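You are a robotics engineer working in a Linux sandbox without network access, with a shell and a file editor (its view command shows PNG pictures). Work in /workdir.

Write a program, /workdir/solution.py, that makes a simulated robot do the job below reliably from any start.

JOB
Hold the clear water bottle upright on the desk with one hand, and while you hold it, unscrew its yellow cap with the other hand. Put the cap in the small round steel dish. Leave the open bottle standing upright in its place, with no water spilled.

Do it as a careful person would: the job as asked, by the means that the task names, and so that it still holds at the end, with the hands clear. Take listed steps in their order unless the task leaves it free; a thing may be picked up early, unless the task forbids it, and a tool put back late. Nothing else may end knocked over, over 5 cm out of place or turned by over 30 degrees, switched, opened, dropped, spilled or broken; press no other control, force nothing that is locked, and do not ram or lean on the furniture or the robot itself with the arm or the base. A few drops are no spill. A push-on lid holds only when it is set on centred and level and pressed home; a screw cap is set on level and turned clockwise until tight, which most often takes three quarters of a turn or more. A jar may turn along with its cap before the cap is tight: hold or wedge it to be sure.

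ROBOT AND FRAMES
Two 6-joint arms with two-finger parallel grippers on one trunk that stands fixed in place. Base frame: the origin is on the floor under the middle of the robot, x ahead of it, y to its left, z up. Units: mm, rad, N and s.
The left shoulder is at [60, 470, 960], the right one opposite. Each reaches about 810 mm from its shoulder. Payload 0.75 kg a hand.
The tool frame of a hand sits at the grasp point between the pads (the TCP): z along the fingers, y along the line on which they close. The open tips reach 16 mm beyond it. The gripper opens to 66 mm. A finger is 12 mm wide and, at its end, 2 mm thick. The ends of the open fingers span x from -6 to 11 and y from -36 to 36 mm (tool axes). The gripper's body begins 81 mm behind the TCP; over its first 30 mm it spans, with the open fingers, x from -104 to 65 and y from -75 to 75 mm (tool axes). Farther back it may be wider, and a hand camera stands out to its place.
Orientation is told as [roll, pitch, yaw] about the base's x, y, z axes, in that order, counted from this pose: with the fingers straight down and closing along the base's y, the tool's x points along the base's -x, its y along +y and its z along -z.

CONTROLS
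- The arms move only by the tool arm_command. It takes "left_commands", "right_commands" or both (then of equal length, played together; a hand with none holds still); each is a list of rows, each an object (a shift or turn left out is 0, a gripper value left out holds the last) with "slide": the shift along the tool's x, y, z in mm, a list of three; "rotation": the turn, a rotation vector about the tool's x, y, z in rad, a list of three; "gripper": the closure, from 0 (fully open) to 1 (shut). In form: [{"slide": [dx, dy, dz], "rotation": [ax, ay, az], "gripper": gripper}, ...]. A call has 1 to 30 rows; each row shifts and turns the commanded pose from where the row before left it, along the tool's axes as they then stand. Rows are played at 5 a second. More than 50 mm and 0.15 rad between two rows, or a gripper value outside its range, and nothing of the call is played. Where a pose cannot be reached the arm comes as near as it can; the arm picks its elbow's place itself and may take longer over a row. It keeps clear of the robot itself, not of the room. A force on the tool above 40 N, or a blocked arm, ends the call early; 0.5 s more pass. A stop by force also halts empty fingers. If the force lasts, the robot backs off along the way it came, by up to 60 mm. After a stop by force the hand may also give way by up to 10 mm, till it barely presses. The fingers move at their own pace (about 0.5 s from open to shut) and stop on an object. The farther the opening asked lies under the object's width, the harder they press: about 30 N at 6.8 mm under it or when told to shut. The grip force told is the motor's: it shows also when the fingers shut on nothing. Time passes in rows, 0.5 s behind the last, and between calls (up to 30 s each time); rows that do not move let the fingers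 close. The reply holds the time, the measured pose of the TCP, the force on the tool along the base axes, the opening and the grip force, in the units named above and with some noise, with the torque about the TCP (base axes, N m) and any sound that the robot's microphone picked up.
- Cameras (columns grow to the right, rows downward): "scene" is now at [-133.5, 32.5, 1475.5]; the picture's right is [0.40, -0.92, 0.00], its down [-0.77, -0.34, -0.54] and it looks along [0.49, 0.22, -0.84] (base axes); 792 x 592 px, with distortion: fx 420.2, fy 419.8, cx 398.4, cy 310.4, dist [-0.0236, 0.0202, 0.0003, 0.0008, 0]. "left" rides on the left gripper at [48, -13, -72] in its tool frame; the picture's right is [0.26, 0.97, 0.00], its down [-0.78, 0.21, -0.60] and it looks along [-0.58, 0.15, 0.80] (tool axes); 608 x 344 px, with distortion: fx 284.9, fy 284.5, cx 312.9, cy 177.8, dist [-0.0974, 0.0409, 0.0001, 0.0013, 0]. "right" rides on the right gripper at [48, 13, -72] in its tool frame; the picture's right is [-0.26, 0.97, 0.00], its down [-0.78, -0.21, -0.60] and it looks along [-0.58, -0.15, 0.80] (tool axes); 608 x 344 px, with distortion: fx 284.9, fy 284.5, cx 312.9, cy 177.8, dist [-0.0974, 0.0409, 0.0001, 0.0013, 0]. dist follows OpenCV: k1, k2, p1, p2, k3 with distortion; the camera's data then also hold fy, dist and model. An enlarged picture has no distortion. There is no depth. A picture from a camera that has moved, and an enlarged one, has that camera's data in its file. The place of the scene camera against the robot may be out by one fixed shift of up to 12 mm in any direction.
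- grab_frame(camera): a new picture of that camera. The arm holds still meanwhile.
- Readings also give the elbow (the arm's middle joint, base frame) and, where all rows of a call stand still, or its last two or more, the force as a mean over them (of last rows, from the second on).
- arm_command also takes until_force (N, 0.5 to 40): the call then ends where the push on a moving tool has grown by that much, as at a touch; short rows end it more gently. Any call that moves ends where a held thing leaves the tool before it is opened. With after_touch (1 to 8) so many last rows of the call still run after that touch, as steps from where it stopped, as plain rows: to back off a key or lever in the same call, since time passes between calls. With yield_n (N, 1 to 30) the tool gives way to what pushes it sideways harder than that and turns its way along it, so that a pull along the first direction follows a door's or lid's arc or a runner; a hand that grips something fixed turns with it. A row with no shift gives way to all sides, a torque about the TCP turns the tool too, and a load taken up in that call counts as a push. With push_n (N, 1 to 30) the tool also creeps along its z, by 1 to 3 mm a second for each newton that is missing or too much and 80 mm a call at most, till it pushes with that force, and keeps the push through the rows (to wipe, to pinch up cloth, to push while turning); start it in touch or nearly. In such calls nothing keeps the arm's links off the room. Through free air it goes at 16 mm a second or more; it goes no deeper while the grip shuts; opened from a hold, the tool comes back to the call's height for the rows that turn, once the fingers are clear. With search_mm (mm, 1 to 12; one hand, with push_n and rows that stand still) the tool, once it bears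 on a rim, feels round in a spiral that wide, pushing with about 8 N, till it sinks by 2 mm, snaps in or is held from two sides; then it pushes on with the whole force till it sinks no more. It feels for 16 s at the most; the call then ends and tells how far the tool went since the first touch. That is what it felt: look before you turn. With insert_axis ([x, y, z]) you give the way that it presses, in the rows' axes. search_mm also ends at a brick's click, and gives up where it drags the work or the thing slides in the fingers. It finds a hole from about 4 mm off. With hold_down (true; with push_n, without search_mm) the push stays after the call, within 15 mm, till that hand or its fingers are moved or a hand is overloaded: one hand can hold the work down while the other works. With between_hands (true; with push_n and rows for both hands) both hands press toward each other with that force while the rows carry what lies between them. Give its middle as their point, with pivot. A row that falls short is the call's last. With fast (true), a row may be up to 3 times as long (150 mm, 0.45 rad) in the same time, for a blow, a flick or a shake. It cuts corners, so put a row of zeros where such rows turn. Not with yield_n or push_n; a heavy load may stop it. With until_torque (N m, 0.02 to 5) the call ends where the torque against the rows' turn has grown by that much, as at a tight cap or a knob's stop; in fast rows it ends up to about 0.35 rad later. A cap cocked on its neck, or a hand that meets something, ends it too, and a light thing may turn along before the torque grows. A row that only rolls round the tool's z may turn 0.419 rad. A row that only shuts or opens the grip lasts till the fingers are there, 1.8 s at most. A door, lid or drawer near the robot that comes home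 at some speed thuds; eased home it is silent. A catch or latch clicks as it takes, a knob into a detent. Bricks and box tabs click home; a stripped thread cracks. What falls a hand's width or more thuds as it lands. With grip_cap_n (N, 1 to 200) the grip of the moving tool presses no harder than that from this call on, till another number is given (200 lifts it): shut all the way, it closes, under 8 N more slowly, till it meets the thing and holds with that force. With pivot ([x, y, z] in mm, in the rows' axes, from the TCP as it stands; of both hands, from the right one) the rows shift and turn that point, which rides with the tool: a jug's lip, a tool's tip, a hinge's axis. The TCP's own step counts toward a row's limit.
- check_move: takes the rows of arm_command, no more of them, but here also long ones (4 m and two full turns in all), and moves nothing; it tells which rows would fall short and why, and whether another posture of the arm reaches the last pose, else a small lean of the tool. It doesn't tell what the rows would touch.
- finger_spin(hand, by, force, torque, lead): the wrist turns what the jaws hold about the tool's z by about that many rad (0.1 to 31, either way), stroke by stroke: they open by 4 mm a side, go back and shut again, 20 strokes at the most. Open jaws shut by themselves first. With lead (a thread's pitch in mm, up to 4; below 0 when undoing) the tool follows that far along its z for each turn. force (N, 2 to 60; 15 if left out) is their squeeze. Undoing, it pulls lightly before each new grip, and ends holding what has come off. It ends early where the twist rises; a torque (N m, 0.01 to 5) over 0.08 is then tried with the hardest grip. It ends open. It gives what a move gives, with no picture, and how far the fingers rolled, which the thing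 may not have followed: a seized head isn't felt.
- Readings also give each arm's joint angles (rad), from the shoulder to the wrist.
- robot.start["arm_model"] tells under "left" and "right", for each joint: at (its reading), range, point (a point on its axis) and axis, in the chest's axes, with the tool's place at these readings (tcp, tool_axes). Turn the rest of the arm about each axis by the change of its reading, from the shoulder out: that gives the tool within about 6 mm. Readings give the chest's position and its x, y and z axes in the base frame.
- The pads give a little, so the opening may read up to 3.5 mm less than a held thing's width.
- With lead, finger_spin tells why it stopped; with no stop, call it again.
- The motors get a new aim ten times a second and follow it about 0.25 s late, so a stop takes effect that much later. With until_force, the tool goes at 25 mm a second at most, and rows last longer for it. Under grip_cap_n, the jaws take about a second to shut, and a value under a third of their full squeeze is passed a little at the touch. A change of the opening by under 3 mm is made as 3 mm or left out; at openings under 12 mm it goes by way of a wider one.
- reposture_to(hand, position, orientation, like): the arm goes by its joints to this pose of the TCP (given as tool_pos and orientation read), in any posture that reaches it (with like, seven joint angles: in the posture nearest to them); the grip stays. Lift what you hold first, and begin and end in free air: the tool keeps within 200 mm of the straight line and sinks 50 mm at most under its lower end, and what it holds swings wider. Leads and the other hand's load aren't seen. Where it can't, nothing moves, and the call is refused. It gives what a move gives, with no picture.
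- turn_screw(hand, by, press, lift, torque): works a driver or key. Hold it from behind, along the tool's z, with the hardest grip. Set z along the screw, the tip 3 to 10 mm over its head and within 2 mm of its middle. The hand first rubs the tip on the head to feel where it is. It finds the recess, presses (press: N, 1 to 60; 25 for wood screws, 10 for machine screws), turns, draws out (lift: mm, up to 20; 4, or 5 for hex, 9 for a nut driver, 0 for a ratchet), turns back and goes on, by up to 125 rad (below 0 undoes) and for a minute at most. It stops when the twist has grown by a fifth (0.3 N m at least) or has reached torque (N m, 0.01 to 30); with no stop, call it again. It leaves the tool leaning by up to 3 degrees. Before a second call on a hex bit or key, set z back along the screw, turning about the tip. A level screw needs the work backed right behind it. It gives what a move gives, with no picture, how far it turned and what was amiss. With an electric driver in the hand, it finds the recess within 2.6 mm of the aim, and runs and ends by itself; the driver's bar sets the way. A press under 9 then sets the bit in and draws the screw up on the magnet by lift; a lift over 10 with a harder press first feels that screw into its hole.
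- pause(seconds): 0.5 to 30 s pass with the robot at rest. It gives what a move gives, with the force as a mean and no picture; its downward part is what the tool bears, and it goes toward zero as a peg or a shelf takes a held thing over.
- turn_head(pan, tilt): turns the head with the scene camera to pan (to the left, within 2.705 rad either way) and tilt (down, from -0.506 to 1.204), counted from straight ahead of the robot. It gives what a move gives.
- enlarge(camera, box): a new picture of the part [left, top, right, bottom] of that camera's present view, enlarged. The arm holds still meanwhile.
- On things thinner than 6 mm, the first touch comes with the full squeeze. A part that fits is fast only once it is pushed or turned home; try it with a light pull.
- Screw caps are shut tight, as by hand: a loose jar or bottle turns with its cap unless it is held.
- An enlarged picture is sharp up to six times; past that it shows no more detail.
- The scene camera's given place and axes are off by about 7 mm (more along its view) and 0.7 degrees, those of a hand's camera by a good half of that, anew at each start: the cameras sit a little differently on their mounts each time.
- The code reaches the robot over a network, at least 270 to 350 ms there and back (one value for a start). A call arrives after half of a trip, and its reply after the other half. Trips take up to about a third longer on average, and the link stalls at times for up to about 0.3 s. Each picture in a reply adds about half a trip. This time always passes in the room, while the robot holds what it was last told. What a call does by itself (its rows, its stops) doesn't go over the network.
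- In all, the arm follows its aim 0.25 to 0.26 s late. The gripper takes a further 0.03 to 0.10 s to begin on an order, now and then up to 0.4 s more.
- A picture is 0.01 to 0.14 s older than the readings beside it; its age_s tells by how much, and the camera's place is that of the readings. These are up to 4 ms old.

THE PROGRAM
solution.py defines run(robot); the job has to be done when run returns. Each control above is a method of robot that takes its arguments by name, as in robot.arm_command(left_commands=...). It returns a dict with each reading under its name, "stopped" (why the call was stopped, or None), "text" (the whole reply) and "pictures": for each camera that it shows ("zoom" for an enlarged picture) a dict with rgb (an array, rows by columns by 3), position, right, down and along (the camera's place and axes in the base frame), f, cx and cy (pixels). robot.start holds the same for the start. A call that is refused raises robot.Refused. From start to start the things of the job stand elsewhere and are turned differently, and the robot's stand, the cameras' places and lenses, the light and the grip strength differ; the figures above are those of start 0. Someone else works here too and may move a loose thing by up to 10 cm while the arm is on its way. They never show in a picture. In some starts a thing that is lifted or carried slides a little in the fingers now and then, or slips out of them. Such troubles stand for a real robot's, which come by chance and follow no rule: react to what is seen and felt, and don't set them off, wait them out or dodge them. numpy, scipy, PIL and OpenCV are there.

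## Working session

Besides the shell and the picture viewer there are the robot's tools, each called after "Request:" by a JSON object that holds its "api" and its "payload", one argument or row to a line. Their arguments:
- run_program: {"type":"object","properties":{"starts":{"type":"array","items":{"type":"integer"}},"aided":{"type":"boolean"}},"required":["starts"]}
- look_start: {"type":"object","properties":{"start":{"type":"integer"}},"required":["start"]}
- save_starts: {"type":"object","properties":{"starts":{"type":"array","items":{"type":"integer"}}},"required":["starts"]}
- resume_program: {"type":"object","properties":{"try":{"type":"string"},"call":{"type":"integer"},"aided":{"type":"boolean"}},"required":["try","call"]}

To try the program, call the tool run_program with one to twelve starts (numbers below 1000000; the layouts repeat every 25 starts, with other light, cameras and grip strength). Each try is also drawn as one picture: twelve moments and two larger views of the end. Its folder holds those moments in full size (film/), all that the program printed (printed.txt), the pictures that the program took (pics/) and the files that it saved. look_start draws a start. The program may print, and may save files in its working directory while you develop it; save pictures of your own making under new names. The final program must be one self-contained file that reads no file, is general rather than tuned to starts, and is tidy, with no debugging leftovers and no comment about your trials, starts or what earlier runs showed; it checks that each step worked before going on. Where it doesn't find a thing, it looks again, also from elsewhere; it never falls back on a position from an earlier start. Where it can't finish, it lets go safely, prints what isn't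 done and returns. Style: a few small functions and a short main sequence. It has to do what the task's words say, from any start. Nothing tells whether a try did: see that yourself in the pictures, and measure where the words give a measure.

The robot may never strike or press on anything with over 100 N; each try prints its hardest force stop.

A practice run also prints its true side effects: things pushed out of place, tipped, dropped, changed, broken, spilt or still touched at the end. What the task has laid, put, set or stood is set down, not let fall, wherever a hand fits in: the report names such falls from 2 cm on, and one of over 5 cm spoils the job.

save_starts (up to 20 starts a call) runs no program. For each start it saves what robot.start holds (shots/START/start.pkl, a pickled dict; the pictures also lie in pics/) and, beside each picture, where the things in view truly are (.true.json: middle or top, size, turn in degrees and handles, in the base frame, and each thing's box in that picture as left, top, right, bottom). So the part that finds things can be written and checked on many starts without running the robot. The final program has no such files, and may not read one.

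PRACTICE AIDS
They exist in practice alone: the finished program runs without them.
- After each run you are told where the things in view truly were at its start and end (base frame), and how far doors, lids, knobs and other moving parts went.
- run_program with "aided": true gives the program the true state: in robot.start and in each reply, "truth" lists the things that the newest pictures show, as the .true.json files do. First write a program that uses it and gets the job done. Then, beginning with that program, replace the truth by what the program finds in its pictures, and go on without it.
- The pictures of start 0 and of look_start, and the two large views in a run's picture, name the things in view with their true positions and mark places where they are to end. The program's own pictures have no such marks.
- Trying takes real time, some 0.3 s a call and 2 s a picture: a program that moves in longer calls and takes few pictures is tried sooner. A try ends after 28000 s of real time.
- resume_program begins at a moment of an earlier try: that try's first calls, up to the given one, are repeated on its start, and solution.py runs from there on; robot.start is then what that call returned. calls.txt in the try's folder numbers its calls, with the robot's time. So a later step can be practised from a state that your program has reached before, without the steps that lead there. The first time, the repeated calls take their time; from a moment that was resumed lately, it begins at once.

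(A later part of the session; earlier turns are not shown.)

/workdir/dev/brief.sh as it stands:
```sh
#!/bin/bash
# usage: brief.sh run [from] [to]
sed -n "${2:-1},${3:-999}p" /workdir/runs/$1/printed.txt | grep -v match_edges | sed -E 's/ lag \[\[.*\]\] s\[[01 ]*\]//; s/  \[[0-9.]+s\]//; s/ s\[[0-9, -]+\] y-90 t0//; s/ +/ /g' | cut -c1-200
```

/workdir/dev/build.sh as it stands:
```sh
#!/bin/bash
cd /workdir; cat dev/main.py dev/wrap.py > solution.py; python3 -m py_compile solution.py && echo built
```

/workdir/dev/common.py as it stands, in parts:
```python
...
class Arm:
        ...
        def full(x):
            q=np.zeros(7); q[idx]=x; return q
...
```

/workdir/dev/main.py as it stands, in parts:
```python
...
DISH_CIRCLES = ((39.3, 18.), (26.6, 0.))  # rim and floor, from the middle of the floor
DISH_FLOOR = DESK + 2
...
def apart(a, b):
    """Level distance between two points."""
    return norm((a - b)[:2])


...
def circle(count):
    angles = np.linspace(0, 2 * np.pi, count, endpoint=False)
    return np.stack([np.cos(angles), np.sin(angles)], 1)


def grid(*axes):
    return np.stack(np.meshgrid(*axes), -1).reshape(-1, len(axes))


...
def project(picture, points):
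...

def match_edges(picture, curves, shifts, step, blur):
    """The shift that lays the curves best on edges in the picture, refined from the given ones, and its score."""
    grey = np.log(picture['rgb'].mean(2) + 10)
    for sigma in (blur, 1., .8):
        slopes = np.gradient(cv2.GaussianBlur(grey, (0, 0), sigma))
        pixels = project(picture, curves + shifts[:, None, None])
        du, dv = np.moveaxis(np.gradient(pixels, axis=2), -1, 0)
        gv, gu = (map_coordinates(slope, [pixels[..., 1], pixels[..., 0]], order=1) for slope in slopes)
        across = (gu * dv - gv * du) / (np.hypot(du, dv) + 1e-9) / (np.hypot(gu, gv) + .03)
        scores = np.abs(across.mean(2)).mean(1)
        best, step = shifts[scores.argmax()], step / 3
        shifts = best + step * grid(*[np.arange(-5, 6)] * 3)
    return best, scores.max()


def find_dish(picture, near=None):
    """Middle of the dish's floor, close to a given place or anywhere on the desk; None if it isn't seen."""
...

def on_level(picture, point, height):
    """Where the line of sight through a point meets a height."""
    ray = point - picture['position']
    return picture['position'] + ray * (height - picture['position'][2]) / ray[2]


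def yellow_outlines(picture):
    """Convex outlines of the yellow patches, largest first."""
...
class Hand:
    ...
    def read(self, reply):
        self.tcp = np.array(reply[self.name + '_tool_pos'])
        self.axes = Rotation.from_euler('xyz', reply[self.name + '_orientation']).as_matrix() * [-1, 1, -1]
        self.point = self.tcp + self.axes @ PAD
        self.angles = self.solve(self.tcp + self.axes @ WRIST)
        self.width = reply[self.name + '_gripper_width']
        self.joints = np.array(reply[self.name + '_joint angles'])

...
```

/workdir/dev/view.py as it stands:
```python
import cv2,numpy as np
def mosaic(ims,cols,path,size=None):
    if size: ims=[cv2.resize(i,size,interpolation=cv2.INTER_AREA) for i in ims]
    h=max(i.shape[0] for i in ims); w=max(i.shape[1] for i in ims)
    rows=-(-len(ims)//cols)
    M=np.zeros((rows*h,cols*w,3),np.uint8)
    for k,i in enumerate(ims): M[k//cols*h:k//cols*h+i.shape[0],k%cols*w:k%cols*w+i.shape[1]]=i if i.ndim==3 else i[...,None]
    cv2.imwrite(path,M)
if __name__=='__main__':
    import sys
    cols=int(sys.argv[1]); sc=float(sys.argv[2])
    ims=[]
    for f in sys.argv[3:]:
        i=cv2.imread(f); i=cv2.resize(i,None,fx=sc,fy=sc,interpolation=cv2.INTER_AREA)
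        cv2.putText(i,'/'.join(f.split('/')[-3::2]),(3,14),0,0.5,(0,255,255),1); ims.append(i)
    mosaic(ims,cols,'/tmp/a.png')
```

```bash
cd /workdir && dev/brief.sh 013_start2 28 175
```

```text
 close_in -> [420.5 162.8 968.6]
#19 t=28 r move [431.8 182.7 933.6] rot(z=60,t=83) err [ 1.1 -0.5 -0.4] F[-9.2, -17.8, 6.0] Tz 0.04 w66.0
#20 t=32 r move [431.8 182.7 852.6] rot(z=60,t=83) err [ 0.4 -0.5 -2.3] F[-10.1, -19.7, 9.1] Tz 0.02 w66.0
#21 right grip (0,) {'force': 20} -> w=52.2 F=15.6 at [432. 182.7 851.1]
 hold_bottle -> (right, left, [420.5 162.8 968.6])
#22 t=37 l move [ 420.5 162.8 1088.6] rot(z=43,t=0) err [ 3.6 -0.6 1.1] F[-20.0, 18.3, -16.2] Tz -0.04 w66.0
#23 t=39 l move [ 420.5 162.8 1033.6] rot(z=43,t=0) err [-1. -0.5 -9.8] F[21.7, -17.8, 8.3] Tz -0.04 w66.0
#24 PIC left w[419, 162, 857] y106 t0 l[420, 163, 960] y106 t0
 find_cap -> Cap([423.4 151.5 964.6], ax[-1.9 1.6], 0.21)
#25 left grip (56,) {} -> w=55.9 F=0.1 at [ 418.8 162.2 1023.1]
#26 t=43 l move [423.4 151.5 982.6] rot(z=42,t=0) err [ 2.9 -3.3 -6.3] F[4.9, -3.6, 5.7] Tz 0.02 w55.9
#27 t=44 l move [423.4 151.5 982.6] rot(z=42,t=0) err [ 0.9 -2.1 2. ] F[20.0, -16.9, 4.8] Tz -0.03 w55.9
#28 t=46 l move [423.4 151.5 959.6] rot(z=42,t=0) err [ 0.5 -0.2 -0.1] F[18.2, -16.7, 3.2] Tz 0.02 w55.9
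#29 PIC left w[419, 163, 857] y106 t0 l[420, 163, 960] y106 t0
 find_cap -> Cap([419.9 154.6 963.8], ax[-2.3 1.2], 0.23)
#30 t=47 l move [420.1 154.5 958.8] rot(z=42,t=3) err [ 0.1 1.5 -0.4] F[19.3, -15.1, 2.9] Tz -0.04 w55.9
#31 PIC left w[419, 163, 857] y106 t0 l[420, 163, 960] y106 t0
 find_cap -> Cap([420.2 155.1 964.1], ax[-2.1 1.8], 0.30)
#32 t=54 l move [420.4 154.9 959.1] rot(z=-124,t=3) err [ 1.8 -0.6 3.2] F[4.2, -3.2, -5.0] Tz 0.04 w55.9
#33 t=56 l move [420.4 154.9 959.1] rot(z=-124,t=3) err [-0.9 1.3 -0.6] F[17.6, -16.4, 2.1] Tz 0.01 w55.9
#34 PIC left w[419, 163, 857] y106 t0 l[420, 163, 960] y106 t0
 find_cap -> Cap([417.4 155.7 965.3], ax[-4.8 1.6], 0.21)
#35 t=57 l move [417.9 155.6 960.3] rot(z=-124,t=5) err [-0.1 0.5 0. ] F[16.3, -14.8, 2.4] Tz -0.01 w55.9
#36 PIC left w[420, 163, 857] y106 t0 l[420, 163, 960] y106 t0
 find_cap -> Cap([417.2 155. 965.1], ax[-5. 1.3], 0.24)
#37 left grip (0,) {} -> w=30.1 F=28.6 at [417.3 156.2 960.6]
#39 t=68 l move [420.3 156. 960.2] rot(z=42,t=3) err [-2.4 -3.1 1.2] F[12.9, -14.6, 3.1] Tz -0.09 w30.1 CONTACT
#40 PIC left w[420, 163, 857] y106 t0 l[421, 163, 962] y-88 t0
 yellow_length -> 77.90
#41 t=70 l move [417.9 152.9 970.4] rot(z=42,t=3) err [-2.4 0.5 -6.4] F[-10.1, 9.8, -20.6] Tz -0.01 w30.1 CONTACT
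#42 t=72 l move [417.9 152.9 975.4] rot(z=42,t=3) err [ -1.9 1.3 -10.8] F[-17.7, 14.9, -17.2] Tz 0.06 w30.1 CONTACT
#43 t=73 l move [417.9 152.9 980.4] rot(z=42,t=3) err [ -0.8 1.4 -12.6] F[-15.0, 12.7, -16.7] Tz 0.03 w30.1 CONTACT
#44 PIC left w[418, 165, 863] y107 t1 l[420, 164, 969] y-87 t1
 yellow_length -> 76.56
#45 t=75 l move [417.9 152.9 961.4] rot(z=42,t=3) err [-0.2 -0.3 -0.1] F[12.8, -8.8, 12.3] Tz 0.02 w30.1 CONTACT
 comes_off -> False
#46 left grip (56,) {} -> w=56.1 F=0.1 at [417.4 151.6 958.9]
#47 t=83 l move [417.7 154.9 960.1] rot(z=-124,t=5) err [1.5 1.1 1.1] F[15.9, -14.8, 1.2] Tz 0.04 w56.1
#48 t=85 l move [417.7 154.9 960.1] rot(z=-124,t=5) err [-2. -1.2 0.4] F[15.9, -13.4, 1.7] Tz -0.02 w56.1
#49 t=86 l move [417.7 154.9 960.1] rot(z=-124,t=5) err [-0.3 0.3 0.1] F[-0.6, -0.9, 1.9] Tz 0.03 w56.1
#50 PIC left w[419, 163, 857] y107 t0 l[419, 163, 962] y-87 t0
 find_cap -> Cap([416.8 155.1 967.1], ax[-5. 1.3], 0.23)
#51 left grip (0,) {} -> w=30.6 F=28.5 at [417.4 155.3 960.3]
#53 t=97 l move [420.3 156. 962.1] rot(z=42,t=3) err [-1.6 -2.1 -0.9] F[15.3, -16.6, 2.0] Tz -0.06 w30.6 CONTACT
#54 PIC left w[420, 163, 857] y107 t1 l[421, 163, 963] y79 t0
 yellow_length -> 79.70
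#55 t=98 l move [418.7 153.9 970.2] rot(z=42,t=3) err [ 0. 0.3 -3.9] F[-0.7, 0.2, -8.8] Tz 0.0 w30.6 CONTACT
#56 t=100 l move [418.7 153.9 975.2] rot(z=42,t=3) err [ 0.7 -0.7 -2.2] F[-0.6, 1.1, -8.9] Tz -0.02 w30.6 CONTACT
#57 PIC left w[419, 163, 857] y107 t0 l[421, 163, 975] y79 t0
 yellow_length -> 87.43
 comes_off -> True
#58 t=102 l move [419.4 153.2 988. ] rot(z=42,t=3) err [ 0.1 -0.1 -3.1] F[-0.5, 0.6, -9.1] Tz 0.01 w30.6
#59 t=104 l move [ 419.5 153.2 1030. ] rot(z=42,t=3) err [ 1.2 -0.5 2.5] F[-18.0, 14.6, -8.7] Tz 0.02 w30.6
 unscrew -> [423.4 151.5 964.6]
#60 t=106 l move [ 423.4 321.5 1060. ] rot(z=42,t=3) err [-0.4 1.7 2.9] F[16.6, -6.2, 5.2] Tz 0.04 w30.6
#61 right grip (66.0,) {} -> w=66.0 F=0.0 at [431.6 184.5 850.6]
#62 t=111 r move [431.6 184.5 951. ] rot(z=60,t=83) err [ -0.6 0.6 -19.8] F[0.0, -2.1, -9.7] Tz 0.06 w66.0
#63 t=113 r move [431.6 184.5 951. ] rot(z=60,t=83) err [-0.8 1.3 9.2] F[3.1, 8.4, -9.3] Tz -0.04 w66.0
#64 t=115 r move [386.5 108.2 991.1] rot(z=60,t=83) err [ 0.6 -1. 1.5] F[11.0, 17.5, -5.2] Tz 0.06 w66.0
#65 t=117 r move [ 387.1 107.2 1090. ] rot(z=60,t=83) err [-0.4 -1.2 0.1] F[0.2, -0.8, -9.8] Tz 0.03 w66.0
#66 t=120 r swing [ 290. -400. 1130.] rot(z=17,t=0) err [ 4.8 2.7 -6. ] F[11.7, 5.1, 7.8] Tz -0.01 w66.0
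#67 PIC scene w[419, 163, 856] y107 t0 l[421, 330, 1066] y80 t1
#68 t=126 l move [ 405.7 170.7 1046.4] rot(z=-41,t=0) err [-0.5 0.1 -0.2] F[-16.2, 14.8, -10.3] Tz 0.05 w30.6
#69 t=128 l move [ 388.4 18.2 1030. ] rot(z=-54,t=11) err [-1.1 -0.2 -1.2] F[-17.5, 25.0, -12.2] Tz 0.04 w30.6
#70 t=131 l move [409.4 -10.7 876.2] rot(z=-54,t=11) err [-4.7 5.1 -8.9] F[-0.9, 0.8, 4.7] Tz 0.05 w30.6
#71 t=132 l move [409.4 -10.7 876.2] rot(z=-54,t=11) err [ 5.1 -4.5 1.5] F[-17.6, 23.0, -2.5] Tz -0.03 w30.6
#72 t=133 l move [409.4 -10.7 876.2] rot(z=-54,t=11) err [ 0.4 0.7 -0.5] F[19.7, -26.1, -1.3] Tz -0.03 w30.6
#73 t=136 l move [423.1 -29.9 778.7] rot(z=-54,t=11) err [-0.1 -1.2 -1.2] F[-16.9, 23.9, 3.4] Tz 0.06 w30.6
#74 t=137 l move [423.1 -29.9 760.7] rot(z=-54,t=11) err [ 0.5 -2.6 3.8] F[-3.7, 6.3, 4.8] Tz -0.02 w30.6 CONTACT
#75 left grip (40.6,) {} -> w=40.5 F=0.0 at [423. -31.7 761.5]
#76 t=141 l move [423. -31.7 786.5] rot(z=-54,t=11) err [-0.4 1.1 -6.6] F[5.8, -7.7, -8.3] Tz 0.03 w40.5
#77 t=143 l move [408.2 -9.1 876. ] rot(z=-54,t=11) err [ 1.2 -3.8 5.3] F[12.0, -17.5, -2.8] Tz -0.02 w40.5
#78 t=146 l move [ 365.8 47.4 1090. ] rot(z=-54,t=11) err [-2.1 4. -2.2] F[0.4, -0.3, -8.5] Tz 0.04 w40.5
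#79 t=148 l swing [ 290. 400. 1130.] rot(z=-17,t=0) err [ 5.5 -2.1 -5.3] F[12.0, -4.9, 8.3] Tz 0.02 w40.5
#80 t=149 l swing [ 290. 400. 1130.] rot(z=-17,t=0) err [ 5. -1.6 -6. ] F[11.4, -4.1, 7.3] Tz -0.01 w40.5
#81 t=150 r swing [ 290. -400. 1130.] rot(z=17,t=0) err [ 2.2 0.8 -5.6] F[3.3, 2.2, 0.3] Tz 0.01 w66.0
#83 PIC scene w[419, 163, 856] y107 t0
 spot_cap -> Cap([244.8 352.3 759. ], ax[-52.3 12.1], 1.38)
 find_dish -> None
 spot_loose_cap -> (Cap([244.8 352.3 759. ], ax[-52.3 12.1], 1.38), False)
#84 left grip (52,) {} -> w=52.4 F=0.0 at [ 293.7 398.8 1123.8]
#85 t=156 l move [ 269.2 375.5 1076.9] rot(z=-24,t=0) err [ 3.7 -0.3 0.6] F[11.4, -3.7, 9.5] Tz -0.02 w52.4
#86 t=158 l move [ 244.8 352.3 1030. ] rot(z=-18,t=0) err [-0.4 0.6 1.3] F[10.9, -4.4, 5.9] Tz -0.04 w52.4
#87 t=161 l move [244.8 352.3 879. ] rot(z=-18,t=0) err [-2.5 -1.8 3. ] F[1.7, 0.1, 7.2] Tz -0.01 w52.4
#88 PIC left w[419, 163, 856] y107 t0 l[428, -20, 756] y-17 t0
 find_loose_cap -> None
 pick_up -> None
#89 t=164 l move [ 242.2 350.5 1090. ] rot(z=-18,t=0) err [3.1 0.4 4.6] F[-8.6, 5.2, -9.5] Tz 0.05 w52.4
#90 t=165 l swing [ 290. 400. 1130.] rot(z=-17,t=0) err [-2.5 -0.5 -4. ] F[-8.8, 2.9, -11.5] Tz 0.02 w52.4
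#91 t=166 r swing [ 290. -400. 1130.] rot(z=17,t=0) err [ 1.7 0.6 -4.6] F[2.7, 0.4, -0.1] Tz 0.01 w66.0
#93 PIC scene w[419, 163, 856] y107 t0
 spot_cap -> None
 spot_loose_cap -> None
#95 PIC scene w[419, 163, 856] y107 t0
 spot_cap -> None
 spot_loose_cap -> None
#97 PIC scene w[419, 163, 856] y107 t0
 spot_cap -> None
 spot_loose_cap -> None
#98 t=180 r move [ 400. -260. 1080.] rot(z=32,t=0) err [ 3.1 -1. 0. ] F[-14.6, -10.0, -11.5] Tz -0.01 w66.0
#99 PIC right w[419, 163, 856] y107 t0 l[428, -20, 756] y-17 t0
 spot_cap -> Cap([423. -14.6 759. ], ax[18.9 53.1], 0.72)
 find_dish -> None
 spot_loose_cap -> (Cap([423. -14.6 759. ], ax[18.9 53.1], 0.72), False)
#100 t=182 r swing [ 290. -400. 1130.] rot(z=17,t=0) err [ 5.6 2.9 -4.7] F[12.1, 3.6, 7.8] Tz 0.06 w66.0
#101 right grip (52,) {} -> w=52.0 F=0.0 at [ 293.9 -398.5 1124.6]
#102 t=186 r move [ 352.8 -218.3 1077.3] rot(z=41,t=0) err [1.6 1.8 0.1] F[-12.5, -10.4, -8.2] Tz -0.04 w52.0
#103 t=189 r move [ 411.8 -38.1 1030. ] rot(z=66,t=11) err [ 2.2 -2. -4.6] F[-19.8, -23.1, -12.2] Tz -0.08 w52.0
#104 t=192 r move [413.2 -36.4 876.6] rot(z=66,t=11) err [-3.4 -1.9 -9.3] F[3.4, 2.6, 5.3] Tz 0.02 w52.0
#105 t=193 r move [413.2 -36.4 876.6] rot(z=66,t=11) err [7.2 8.8 7.7] F[-15.4, -17.2, -1.0] Tz -0.04 w52.0
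#106 t=194 r move [413.2 -36.4 876.6] rot(z=66,t=11) err [ -5. -6.4 -14.1] F[17.9, 20.0, -2.0] Tz -0.01 w52.0
#107 t=195 r move [413.2 -36.4 876.6] rot(z=66,t=11) err [5.2 5.9 3.3] F[-16.3, -19.0, -1.5] Tz -0.01 w52.0
#108 t=197 r move [413.2 -36.4 876.6] rot(z=66,t=11) err [-0.7 -1.5 -0.9] F[17.1, 20.5, -0.7] Tz -0.03 w52.0
#109 PIC right w[419, 163, 856] y107 t0 l[428, -20, 756] y-17 t0
 find_loose_cap -> Cap([428.3 -15.8 752.4], ax[31.5 10.2], 0.23)
#110 t=199 r move [423.8 -25.8 808.3] rot(z=66,t=11) err [-0.2 0.6 1.3] F[-14.7, -17.2, 3.5] Tz 0.0 w52.0
#111 PIC right w[419, 163, 856] y107 t0 l[428, -20, 756] y-17 t0
 find_loose_cap -> Cap([428.2 -17.8 753.4], ax[ -3.6 -12.7], 0.22)
#112 t=202 r move [426.4 -21.8 777.9] rot(z=66,t=11) err [ 0.2 -1. -1.2] F[-14.9, -16.7, 3.6] Tz 0.02 w52.0
#113 PIC right w[419, 163, 856] y107 t0 l[428, -20, 756] y-17 t0
 find_loose_cap -> Cap([428.1 -18.2 753.6], ax[-4.6 -4.6], 0.16)
#114 t=204 r move [428.1 -18.2 756.6] rot(z=66,t=11) err [2.3 0.2 0.3] F[-14.5, -18.7, 6.2] Tz 0.07 w52.0 CONTACT
#115 right grip (0,) {} -> w=30.4 F=29.1 at [430.1 -16.9 757.2]
#116 t=208 r move [430.1 -16.9 782.2] rot(z=66,t=11) err [2.4 3.2 4.1] F[2.4, 1.4, -9.1] Tz -0.01 w30.4
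#117 t=209 r move [418.3 -39.9 874.2] rot(z=66,t=11) err [-1.9 -1.9 -0.5] F[15.3, 19.6, -3.2] Tz -0.05 w30.4
 pick_up -> None
#118 t=212 r move [ 416.3 -42. 1030. ] rot(z=66,t=11) err [-0.4 -1.1 -3.1] F[-20.0, -23.4, -12.0] Tz 0.06 w30.4
#119 t=214 r move [ 430.9 -112.2 1028.5] rot(z=44,t=0) err [4.5 4.7 2.1] F[-4.2, -3.1, -0.8] Tz 0.02 w30.4
#120 t=216 r move [ 469.5 -158.5 1030. ] rot(z=37,t=0) err [-5.2 -3.8 -0.4] F[27.4, 21.3, 9.7] Tz 0.01 w30.4
#121 t=218 r move [ 507.4 -129.8 884. ] rot(z=37,t=0) err [ 0.5 -1.9 -0.3] F[-24.6, -16.8, -1.4] Tz -0.03 w30.4
#122 PIC right w[419, 163, 856] y107 t0 l[507, -134, 879] y-43 t13
 find_dish -> [ 528.4 -126.8 750.3]
#123 t=221 r move [ 528.4 -126.8 830.3] rot(z=37,t=0) err [ 1.6 2.9 -1.2] F[-22.3, -16.2, 1.0] Tz -0.02 w30.4
#124 PIC right w[419, 163, 856] y107 t0 l[529, -127, 825] y-43 t13
 find_dish -> [ 530. -128.1 748.3]
#125 t=223 r move [ 532.9 -127.5 780.5] rot(z=37,t=0) err [-1.3 -1.8 0.3] F[5.6, 4.4, 6.1] Tz -0.02 w30.4
#126 t=225 r move [ 532.9 -127.5 762.5] rot(z=37,t=0) err [1.7 0.3 5. ] F[-25.4, -18.2, 9.0] Tz 0.01 w30.4 CONTACT
#127 right grip (40.4,) {} -> w=40.5 F=0.1 at [ 533.9 -127.5 767.9]
#128 t=229 r move [ 533.9 -127.5 792.9] rot(z=37,t=0) err [ 0.3 0.4 -2.2] F[-2.0, -2.2, -8.6] Tz -0.03 w40.5
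#129 t=231 r move [ 530. -128.1 878.3] rot(z=37,t=0) err [-0.2 0.1 1.6] F[-1.4, -1.5, -8.9] Tz 0.06 w40.5
#130 PIC right w[419, 163, 856] y107 t0 l[533, -131, 760] y-42 t0
 find_loose_cap -> Cap([ 534.5 -127.6 750. ], ax[-25.4 16.6], 0.26)
 find_dish -> [ 532. -125.1 751.3]
```

```bash
cd /workdir && ls runs/013_start2/pics | grep scene.png | tr '\n' ' '; python3 - <<'EOF'
import cv2,glob,sys
sys.path.insert(0,'dev')
from view import mosaic
f2=sorted(glob.glob('runs/013_start2/pics/*scene.png')); f5=sorted(glob.glob('runs/013_start5/pics/*scene.png'))
ims=[cv2.resize(cv2.imread(f)[220:420,250:550],None,fx=2,fy=2,interpolation=cv2.INTER_CUBIC) for f in (f2[3],f2[4],f2[-1],f5[-1])]
ims+=[cv2.imread(f) for f in (sorted(glob.glob('runs/013_start2/pics/*right.png'))[-1],sorted(glob.glob('runs/013_start5/pics/*right.png'))[-1])]
mosaic(ims,3,'/tmp/a.png')
EOF
```

```text
000_scene.png 006_scene.png 008_scene.png 085_scene.png 104_scene.png 115_scene.png 117_scene.png 119_scene.png 160_scene.png 
```

View /tmp/a.png

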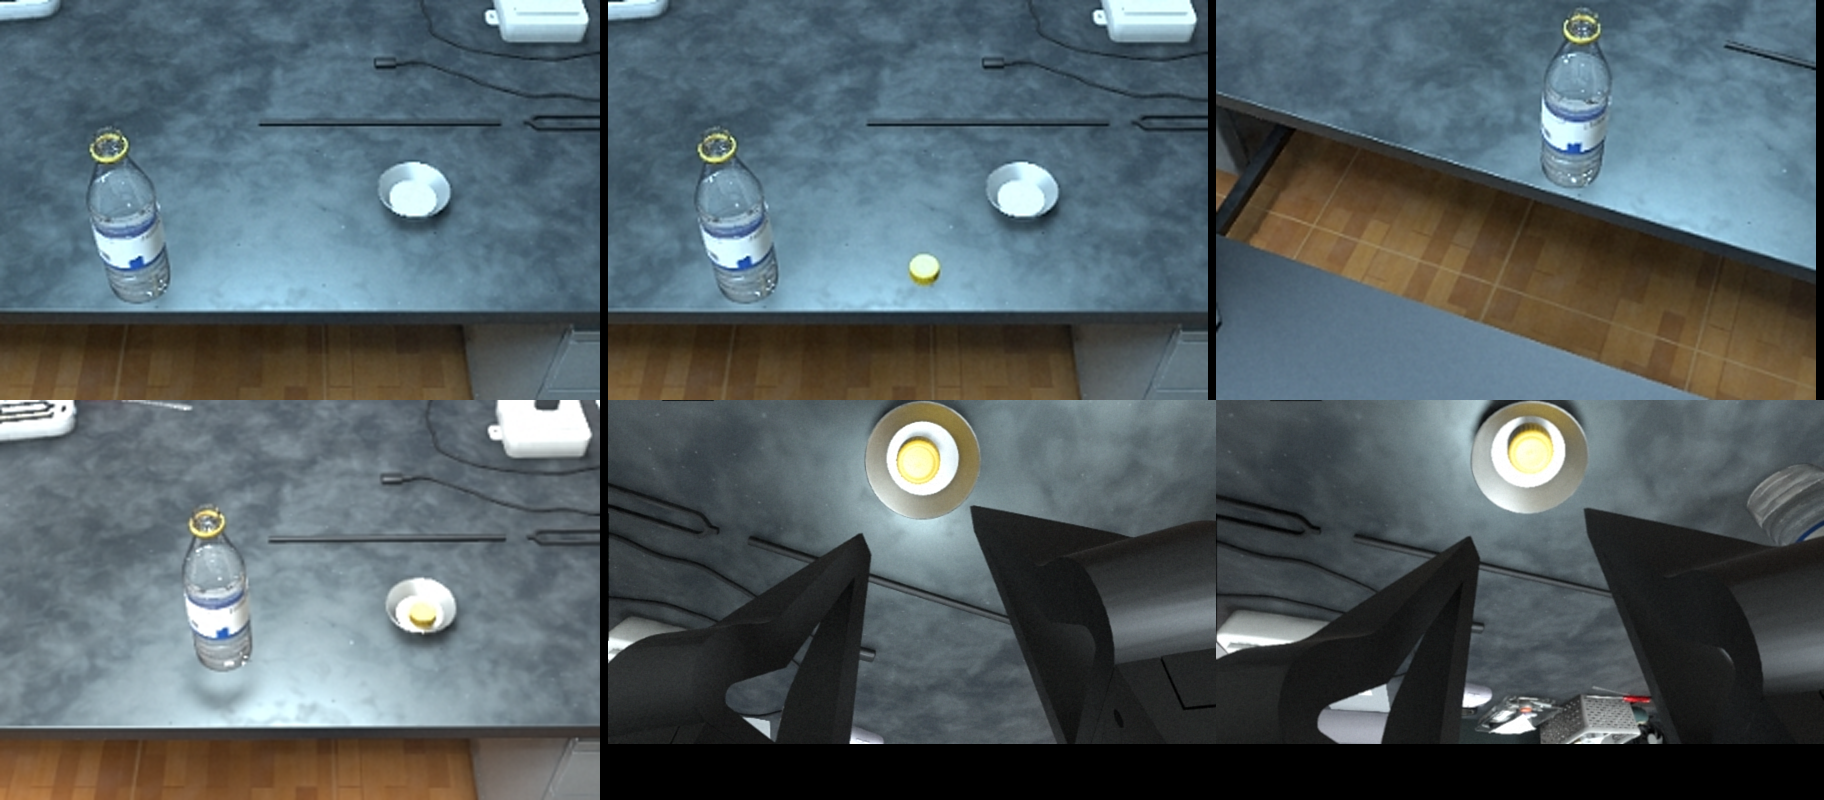

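```bash
cd /workdir && cat > dev/logs.py <<'EOF'
import sys,pickle,cv2,numpy as np,glob,json
sys.path.insert(0,'/workdir/dev')
import main as M
from view import mosaic
np.set_printoptions(precision=1,suppress=True,linewidth=220)
def load(f): return pickle.load(open(glob.glob(f'/workdir/runs/{f}*/log.pkl')[0],'rb'))
def calls(f,name): return [(a,r) for n,a,r in load(f) if n=='fn:'+name]
def outl(p,sc=1):
    im=cv2.resize(p['rgb'][...,::-1].copy(),None,fx=sc,fy=sc,interpolation=cv2.INTER_CUBIC)
    for o in M.yellow_outlines(p): cv2.polylines(im,[((o+.5)*sc).astype(np.int32)],True,(255,0,255),1)
    return im
EOF
cat > /tmp/t8.py <<'EOF'
from logs import *
p=calls('013_start2','spot_loose_cap')[0][0][0]
u,v=M.project(p,np.array([428,-20,760.])).astype(int); print(u,v)
print(p['rgb'][346:364,408].tolist())
p6=calls('012_start6','find_loose_cap')[0][0][0]
print(p6['rgb'][50,270:350:4].tolist())
mosaic([outl(p),outl(p6,2)[:400,400:900]],2,'/tmp/a.png')
EOF
PYTHONPATH=dev python3 /tmp/t8.py
```

```text
Traceback (most recent call last):
  File "/tmp/t8.py", line 1, in <module>
    from logs import *
  File "/workdir/dev/logs.py", line 1, in <module>
    import sys,pickle,cv2,numpy as np,glob,json
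ModuleNotFoundError: No module named 'cv2'
```

View /tmp/a.png

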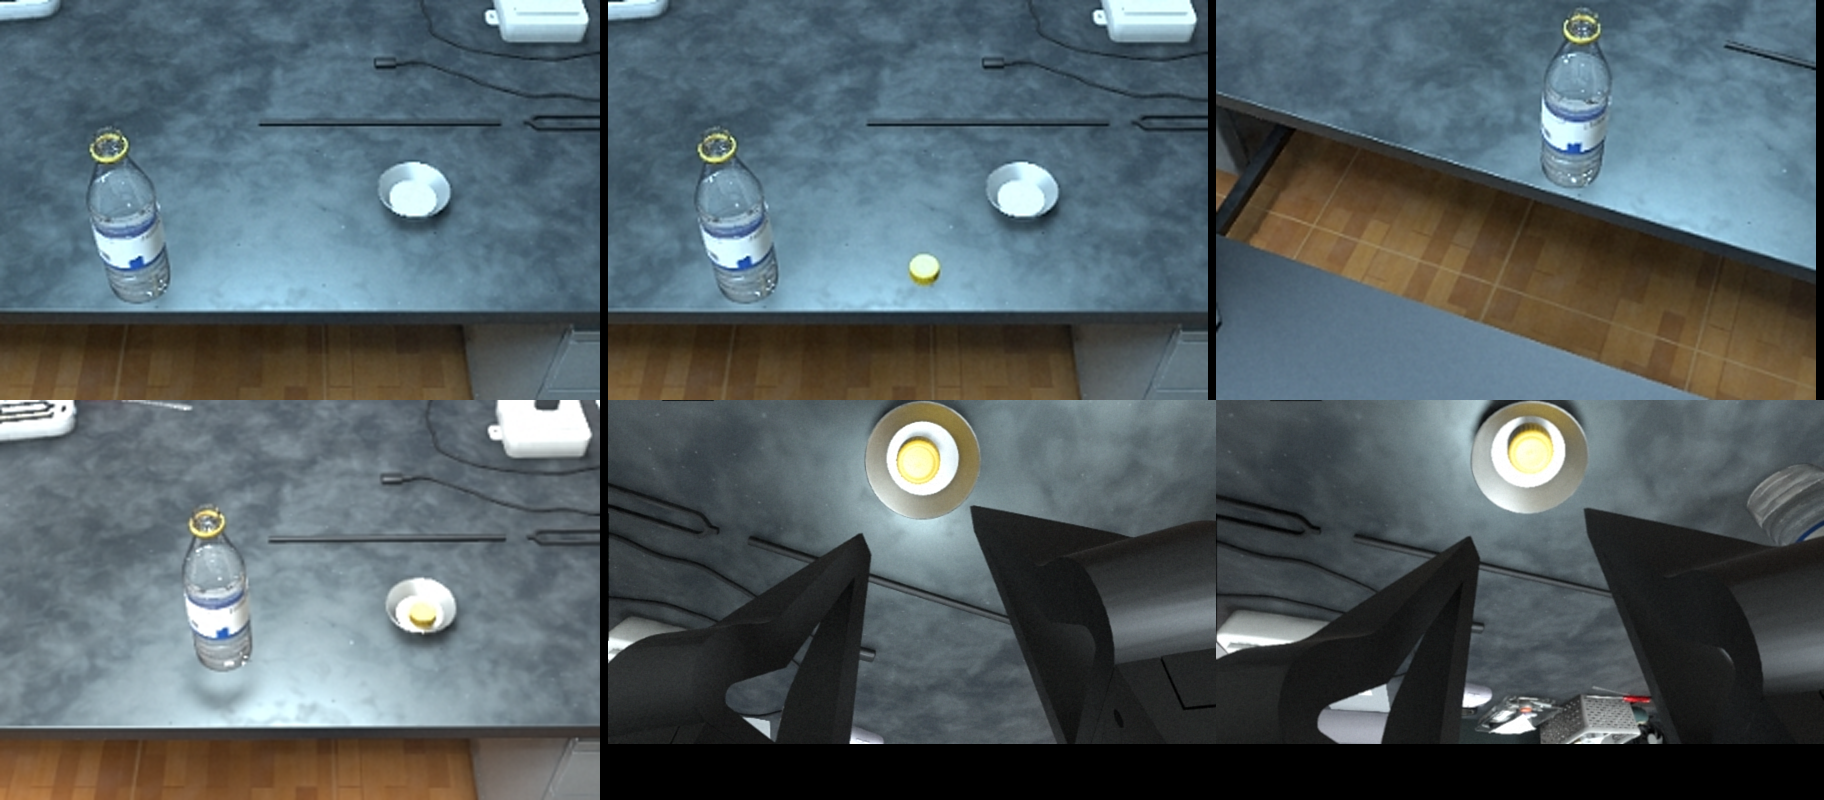

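```bash
cd /workdir && printf '#!/bin/bash\nrm -f /tmp/a.png; cd /workdir; PYTHONPATH=/workdir/dev:$PYTHONPATH python3 "$@"\n' > dev/py; chmod +x dev/py; dev/py /tmp/t8.py
```

```text
407 345
[[127, 164, 167], [200, 234, 223], [231, 255, 243], [226, 254, 230], [228, 254, 228], [231, 255, 232], [232, 255, 234], [228, 255, 232], [226, 254, 233], [228, 255, 234], [230, 255, 225], [237, 255, 204], [233, 247, 159], [162, 166, 55], [147, 146, 32], [141, 145, 50], [147, 163, 107], [143, 174, 164]]
[[203, 192, 153], [193, 183, 151], [254, 254, 253], [255, 255, 255], [255, 255, 255], [253, 254, 229], [255, 255, 255], [255, 255, 247], [255, 255, 246], [255, 254, 247], [254, 255, 246], [254, 255, 248], [254, 253, 249], [255, 255, 252], [255, 254, 242], [255, 255, 235], [255, 255, 236], [255, 255, 255], [255, 255, 255], [255, 255, 255]]
```

View /tmp/a.png

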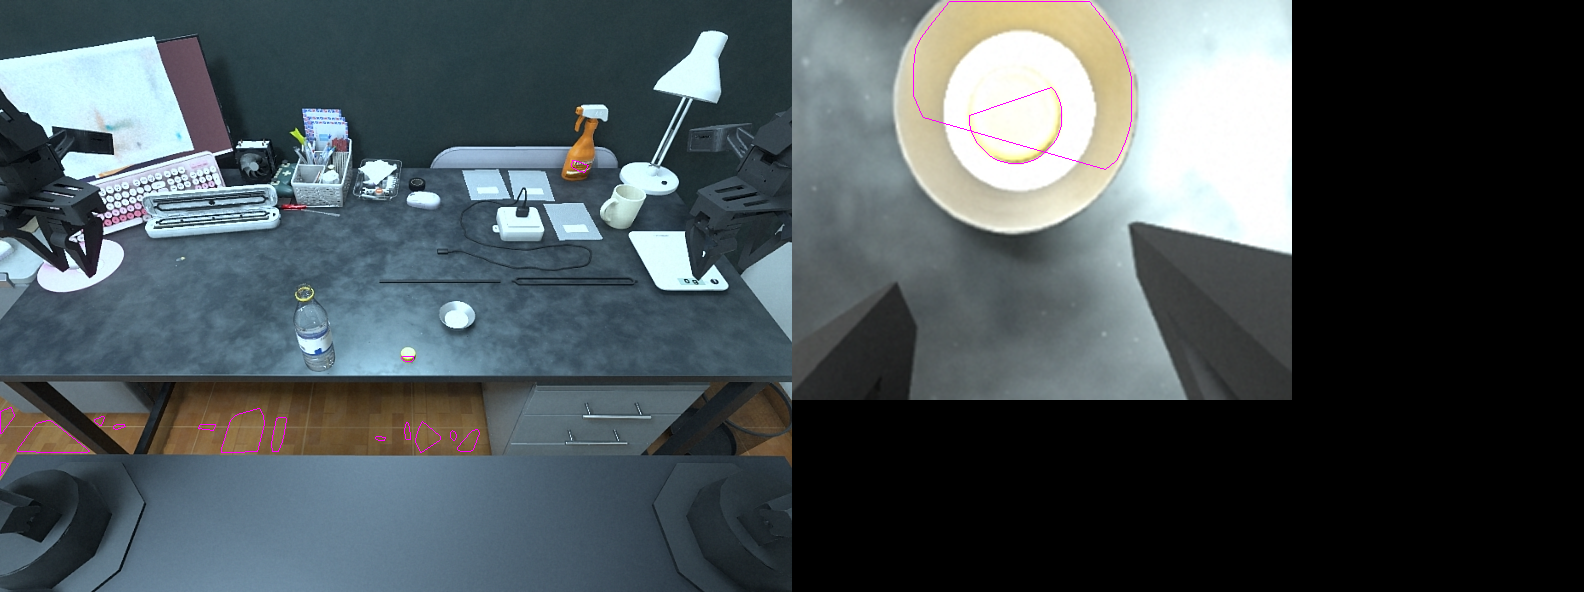

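```bash
cd /workdir && cat > /tmp/t9.py <<'EOF'
from logs import *
me=M.match_edges; sc=[0]
def me2(*a):
    r=me(*a); sc[0]=r[1]; return r
M.match_edges=me2
ims=[]
for f in ('012_start6','013_start5','013_start2'):
    for a,r in calls(f,'find_dish'):
        if len(a)<3 or r is None: continue
        p,near=a[0],a[1]
        M.find_dish(p,near); line=f'{f} h={p["position"][2]:.0f} true {sc[0]:.2f} off:'
        for d in ((100,0),(-90,0),(0,100),(0,-100),(70,70),(70,-70),(-70,70),(-70,-70),(60,0),(0,60),(0,-60),(-60,0)):
            q=M.find_dish(p,r+np.r_[d,0]); line+=f' {sc[0]:.2f}'+('*' if q is not None and M.apart(q,r)<8 else '')
        q=M.find_dish(p); print(line,'global',f'{sc[0]:.2f}',None if q is None else q-r)
        if p['position'][2]<1200: ims.append(p['rgb'][...,::-1])
mosaic(ims,3,'/tmp/a.png')
EOF
dev/py /tmp/t9.py
```

```text
012_start6 h=970 true 0.56 off: 0.26 0.21 0.09 0.25 0.24 0.25 0.14 0.25 0.31 0.20 0.37 0.20 global 0.56 None
012_start6 h=916 true 0.55 off: 0.26 0.17 0.06 0.32 0.25 0.33 0.10 0.20 0.36 0.17 0.36 0.18 global 0.36 None
012_start6 h=959 true 0.69 off: 0.24 0.18 0.06 0.23 0.19 0.24 0.11 0.22 0.24 0.17 0.22 0.19 global 0.69 [ 0.7 -0.2  5. ]
012_start6 h=1489 true 0.80 off: 0.41 0.47 0.42 0.33 0.52 0.49 0.42 0.33 0.79 0.75 0.77 0.80 global 0.80 [-9.2  2.1 11. ]
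013_start5 h=956 true 0.65 off: 0.35 0.15 0.29 0.24 0.32 0.30 0.20 0.14 0.35 0.34 0.30 0.34 global 0.65 [-0.2 -0.2  0.7]
013_start5 h=904 true 0.54 off: 0.30 0.16 0.27 0.23 0.27 0.29 0.22 0.13 0.34 0.30 0.29 0.28 global 0.54 None
013_start5 h=951 true 0.75 off: 0.32 0.15 0.30 0.24 0.37 0.31 0.19 0.12 0.43 0.37 0.27 0.37 global 0.75 [-1.7 -1.1  4.7]
013_start2 h=971 true 0.60 off: 0.39 0.18 0.28 0.21 0.39 0.28 0.22 0.22 0.39 0.39 0.28 0.27 global 0.60 None
013_start2 h=916 true 0.61 off: 0.39 0.15 0.32 0.22 0.39 0.27 0.23 0.11 0.39 0.40 0.27 0.25 global 0.61 None
013_start2 h=967 true 0.76 off: 0.32 0.13 0.30 0.24 0.31 0.24 0.19 0.12 0.42 0.29 0.24 0.25 global 0.76 [-0.4 -0.2  0.7]
```

View /tmp/a.png

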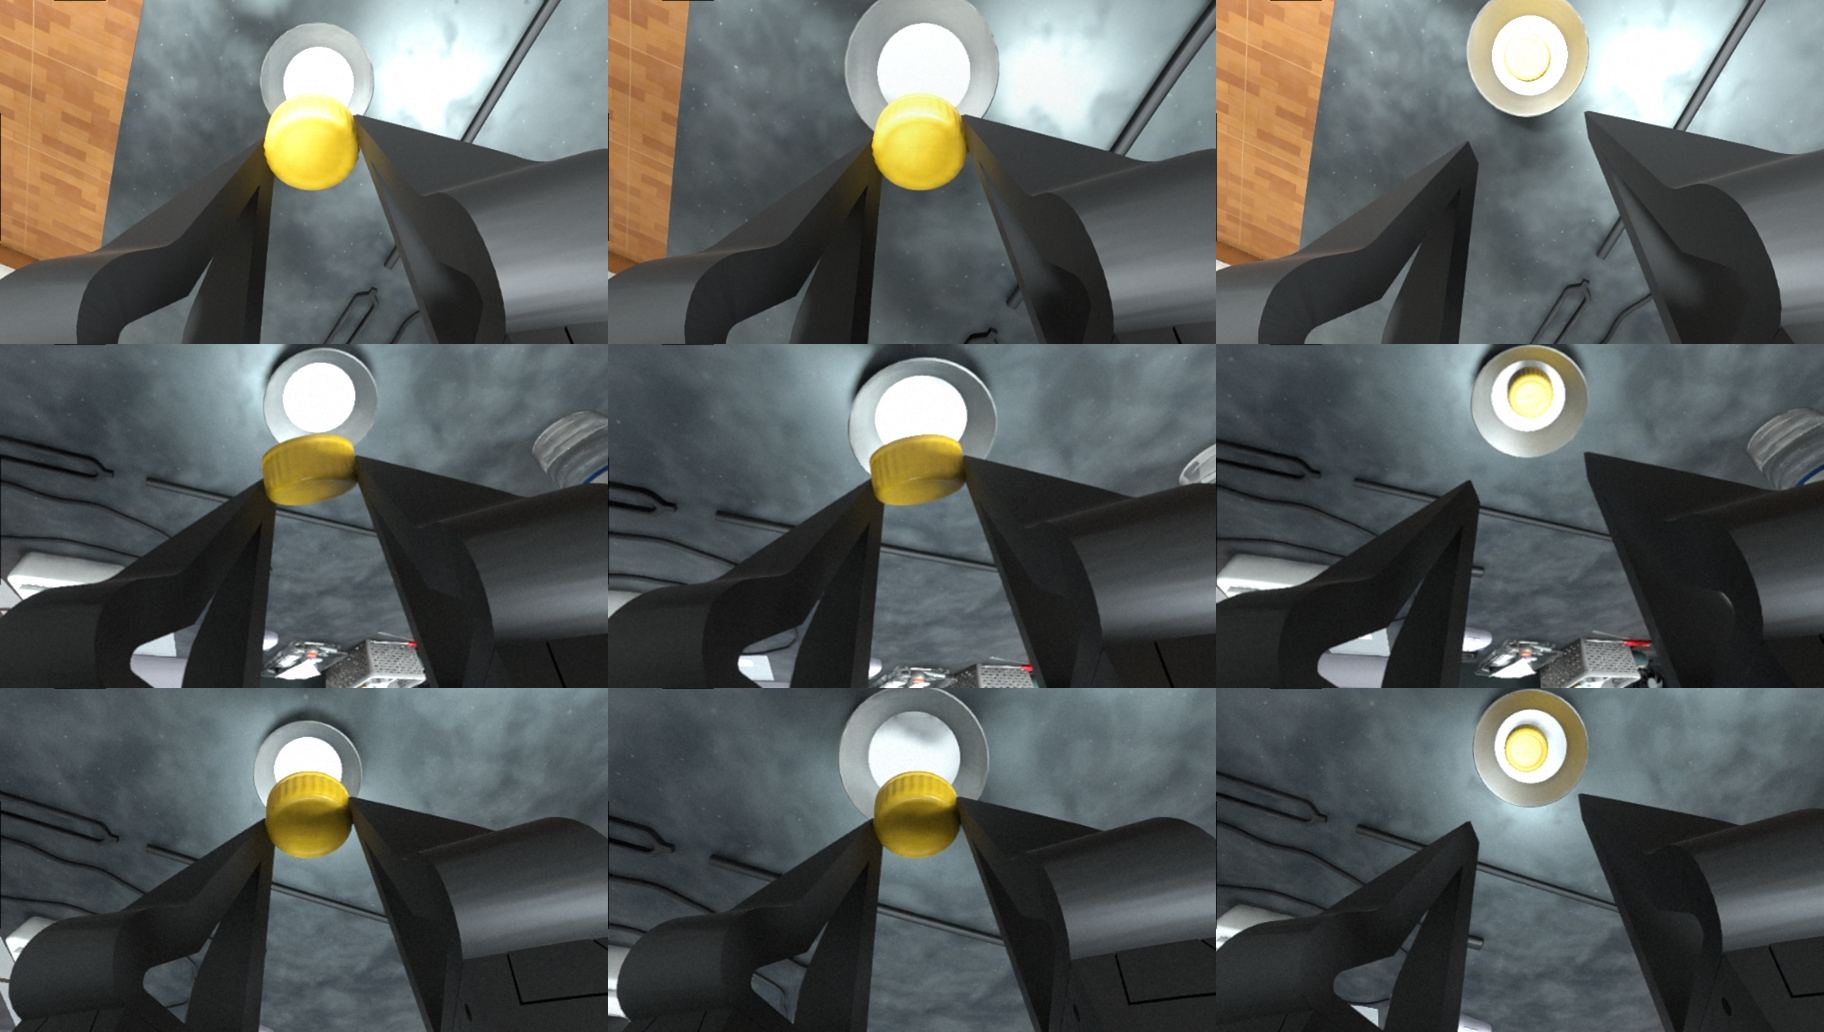

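```bash
cd /workdir && python3 - <<'EOF'
s=open('dev/main.py').read()
old=s[s.index("def match_edges("):s.index("def on_level(")]
new='''def match_edges(picture, curves, shifts, step, blur, signed=False):
    """The shift that lays the curves best on edges in the picture, refined from the given ones, and its score.

    Signed curves count only where they run anticlockwise round something bright.
    """
    grey = np.log(picture['rgb'].min(2) + 10.)
    for sigma in (blur, 1., .8):
        slopes = np.gradient(cv2.GaussianBlur(grey, (0, 0), sigma))
        pixels = project(picture, curves + shifts[:, None, None])
        du, dv = np.moveaxis(np.gradient(pixels, axis=2), -1, 0)
        gv, gu = (map_coordinates(slope, [pixels[..., 1], pixels[..., 0]], order=1) for slope in slopes)
        across = ((gu * dv - gv * du) / (np.hypot(du, dv) + 1e-9) / (np.hypot(gu, gv) + .03)).mean(2)
        scores = np.where(signed, across, abs(across)).mean(1)
        best, step = shifts[scores.argmax()], step / 3
        shifts = best + step * grid(*[np.arange(-5, 6)] * 3)
    return best, scores.max()


def find_dish(picture, near=None):
    """Middle of the dish's floor, close to a given place or anywhere on the desk; None if it isn't seen."""
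    curves = np.concatenate([np.c_[radius * circle(36), np.full(36, height)].reshape(6, 6, 3)
                             for radius, height in DISH_CIRCLES])
    if near is None:
        places = grid(np.arange(280, 680, 4.), np.arange(-420, 200, 4.), [DISH_FLOOR])
    else:
        places = near + grid(np.arange(-45, 46, 3.), np.arange(-45, 46, 3.), np.arange(-24, 25, 6.))
    place, score = match_edges(picture, curves, places, 3., 1.5 if near is None else 2.5, np.arange(12) >= 6)
    if near is None:
        place = on_level(picture, place, DISH_FLOOR)
    return place if score > (.62 if near is None else .42) else None


'''
open('dev/main.py','w').write(s.replace(old,new))
s=open('/tmp/t9.py').read().replace("mosaic(ims,3,'/tmp/a.png')","""
res=[]
for s in range(40):
    st=pickle.load(open(f'shots/{s}/start.pkl','rb'))
    for c in ('scene','left','right'):
        p=st['pictures'][c]; T={t['name']:t for t in json.load(open(f'shots/{s}/pics/000_{c}.true.json'))['things']}
        q=M.find_dish(p); t=sc[0]; d=T.get('steel screw dish')
        good=False
        if d is not None:
            d=np.r_[d['centre'][:2],752.]; u=M.project(p,d); im=p['rgb'].copy()
            q=M.on_level(p,me(p,np.concatenate([np.c_[r_*M.circle(36),np.full(36,h_)].reshape(6,6,3) for r_,h_ in M.DISH_CIRCLES]),M.grid(np.arange(280, 680, 4.), np.arange(-420, 200, 4.), [752.]),3.,1.5,np.arange(12)>=6)[0],752)
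            good=M.apart(q,d)<40
        res.append((c,s,round(t,2),good))
for c in ('scene','left','right'):
    print(c,'true',sorted((float(t),s) for cc,s,t,g in res if cc==c and g)[:6],'false',sorted((float(t),s) for cc,s,t,g in res if cc==c and not g)[-4:])
""")
open('/tmp/t9.py','w').write(s)
EOF
dev/py /tmp/t9.py
```

```text
012_start6 h=970 true 0.60 off: 0.27 0.18 0.11 0.29 0.27 0.26 0.11 0.19 0.45 0.24 0.45 0.26 global 0.60 None
012_start6 h=916 true 0.59 off: 0.28 0.14 0.08 0.25 0.27 0.24 0.05 0.18 0.27 0.17 0.22 0.21 global 0.59 None
012_start6 h=959 true 0.72 off: 0.26 0.16 0.07 0.18 0.24 0.24 0.06 0.18 0.27 0.22 0.23 0.18 global 0.72 [ 0.7 -0.2  5. ]
012_start6 h=1489 true 0.73 off: 0.41 0.36 0.42 0.31 0.34 0.41 0.42 0.33 0.71 0.42 0.41 0.72 global 0.73 [-9.3  1.9 11. ]
013_start5 h=956 true 0.68 off: 0.28 0.14 0.23 0.22 0.33 0.28 0.19 0.15 0.33 0.31 0.27 0.34 global 0.68 [-0.3 -0.2  0.7]
013_start5 h=904 true 0.55 off: 0.30 0.14 0.22 0.18 0.30 0.26 0.21 0.13 0.30 0.24 0.33 0.24 global 0.55 None
013_start5 h=951 true 0.79 off: 0.28 0.17 0.20 0.20 0.27 0.24 0.18 0.12 0.30 0.29 0.24 0.30 global 0.79 [-1.7 -1.2  4.7]
013_start2 h=971 true 0.60 off: 0.43 0.10 0.29 0.18 0.43 0.24 0.22 0.22 0.43 0.34 0.27 0.27 global 0.60 None
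013_start2 h=916 true 0.59 off: 0.37 0.13 0.25 0.17 0.35 0.26 0.23 0.07 0.37 0.32 0.27 0.20 global 0.58 None
013_start2 h=967 true 0.77 off: 0.32 0.16 0.18 0.19 0.28 0.24 0.18 0.06 0.29 0.29 0.20 0.16 global 0.76 [ 0.6 -0.5  0.7]
scene true [(0.77, 30), (0.79, 12), (0.79, 16), (0.79, 26), (0.8, 20), (0.81, 1)] false [(0.49, 4), (0.51, 29), (0.83, 27), (0.84, 2)]
left true [(0.36, 23), (0.38, 10), (0.45, 24), (0.52, 20), (0.55, 18), (0.6, 32)] false [(0.58, 13), (0.65, 19), (0.72, 0), (0.77, 9)]
right true [(0.5, 38), (0.51, 13), (0.56, 33), (0.62, 17), (0.64, 32), (0.66, 1)] false [(0.44, 27), (0.45, 2), (0.7, 0), (0.75, 25)]
```

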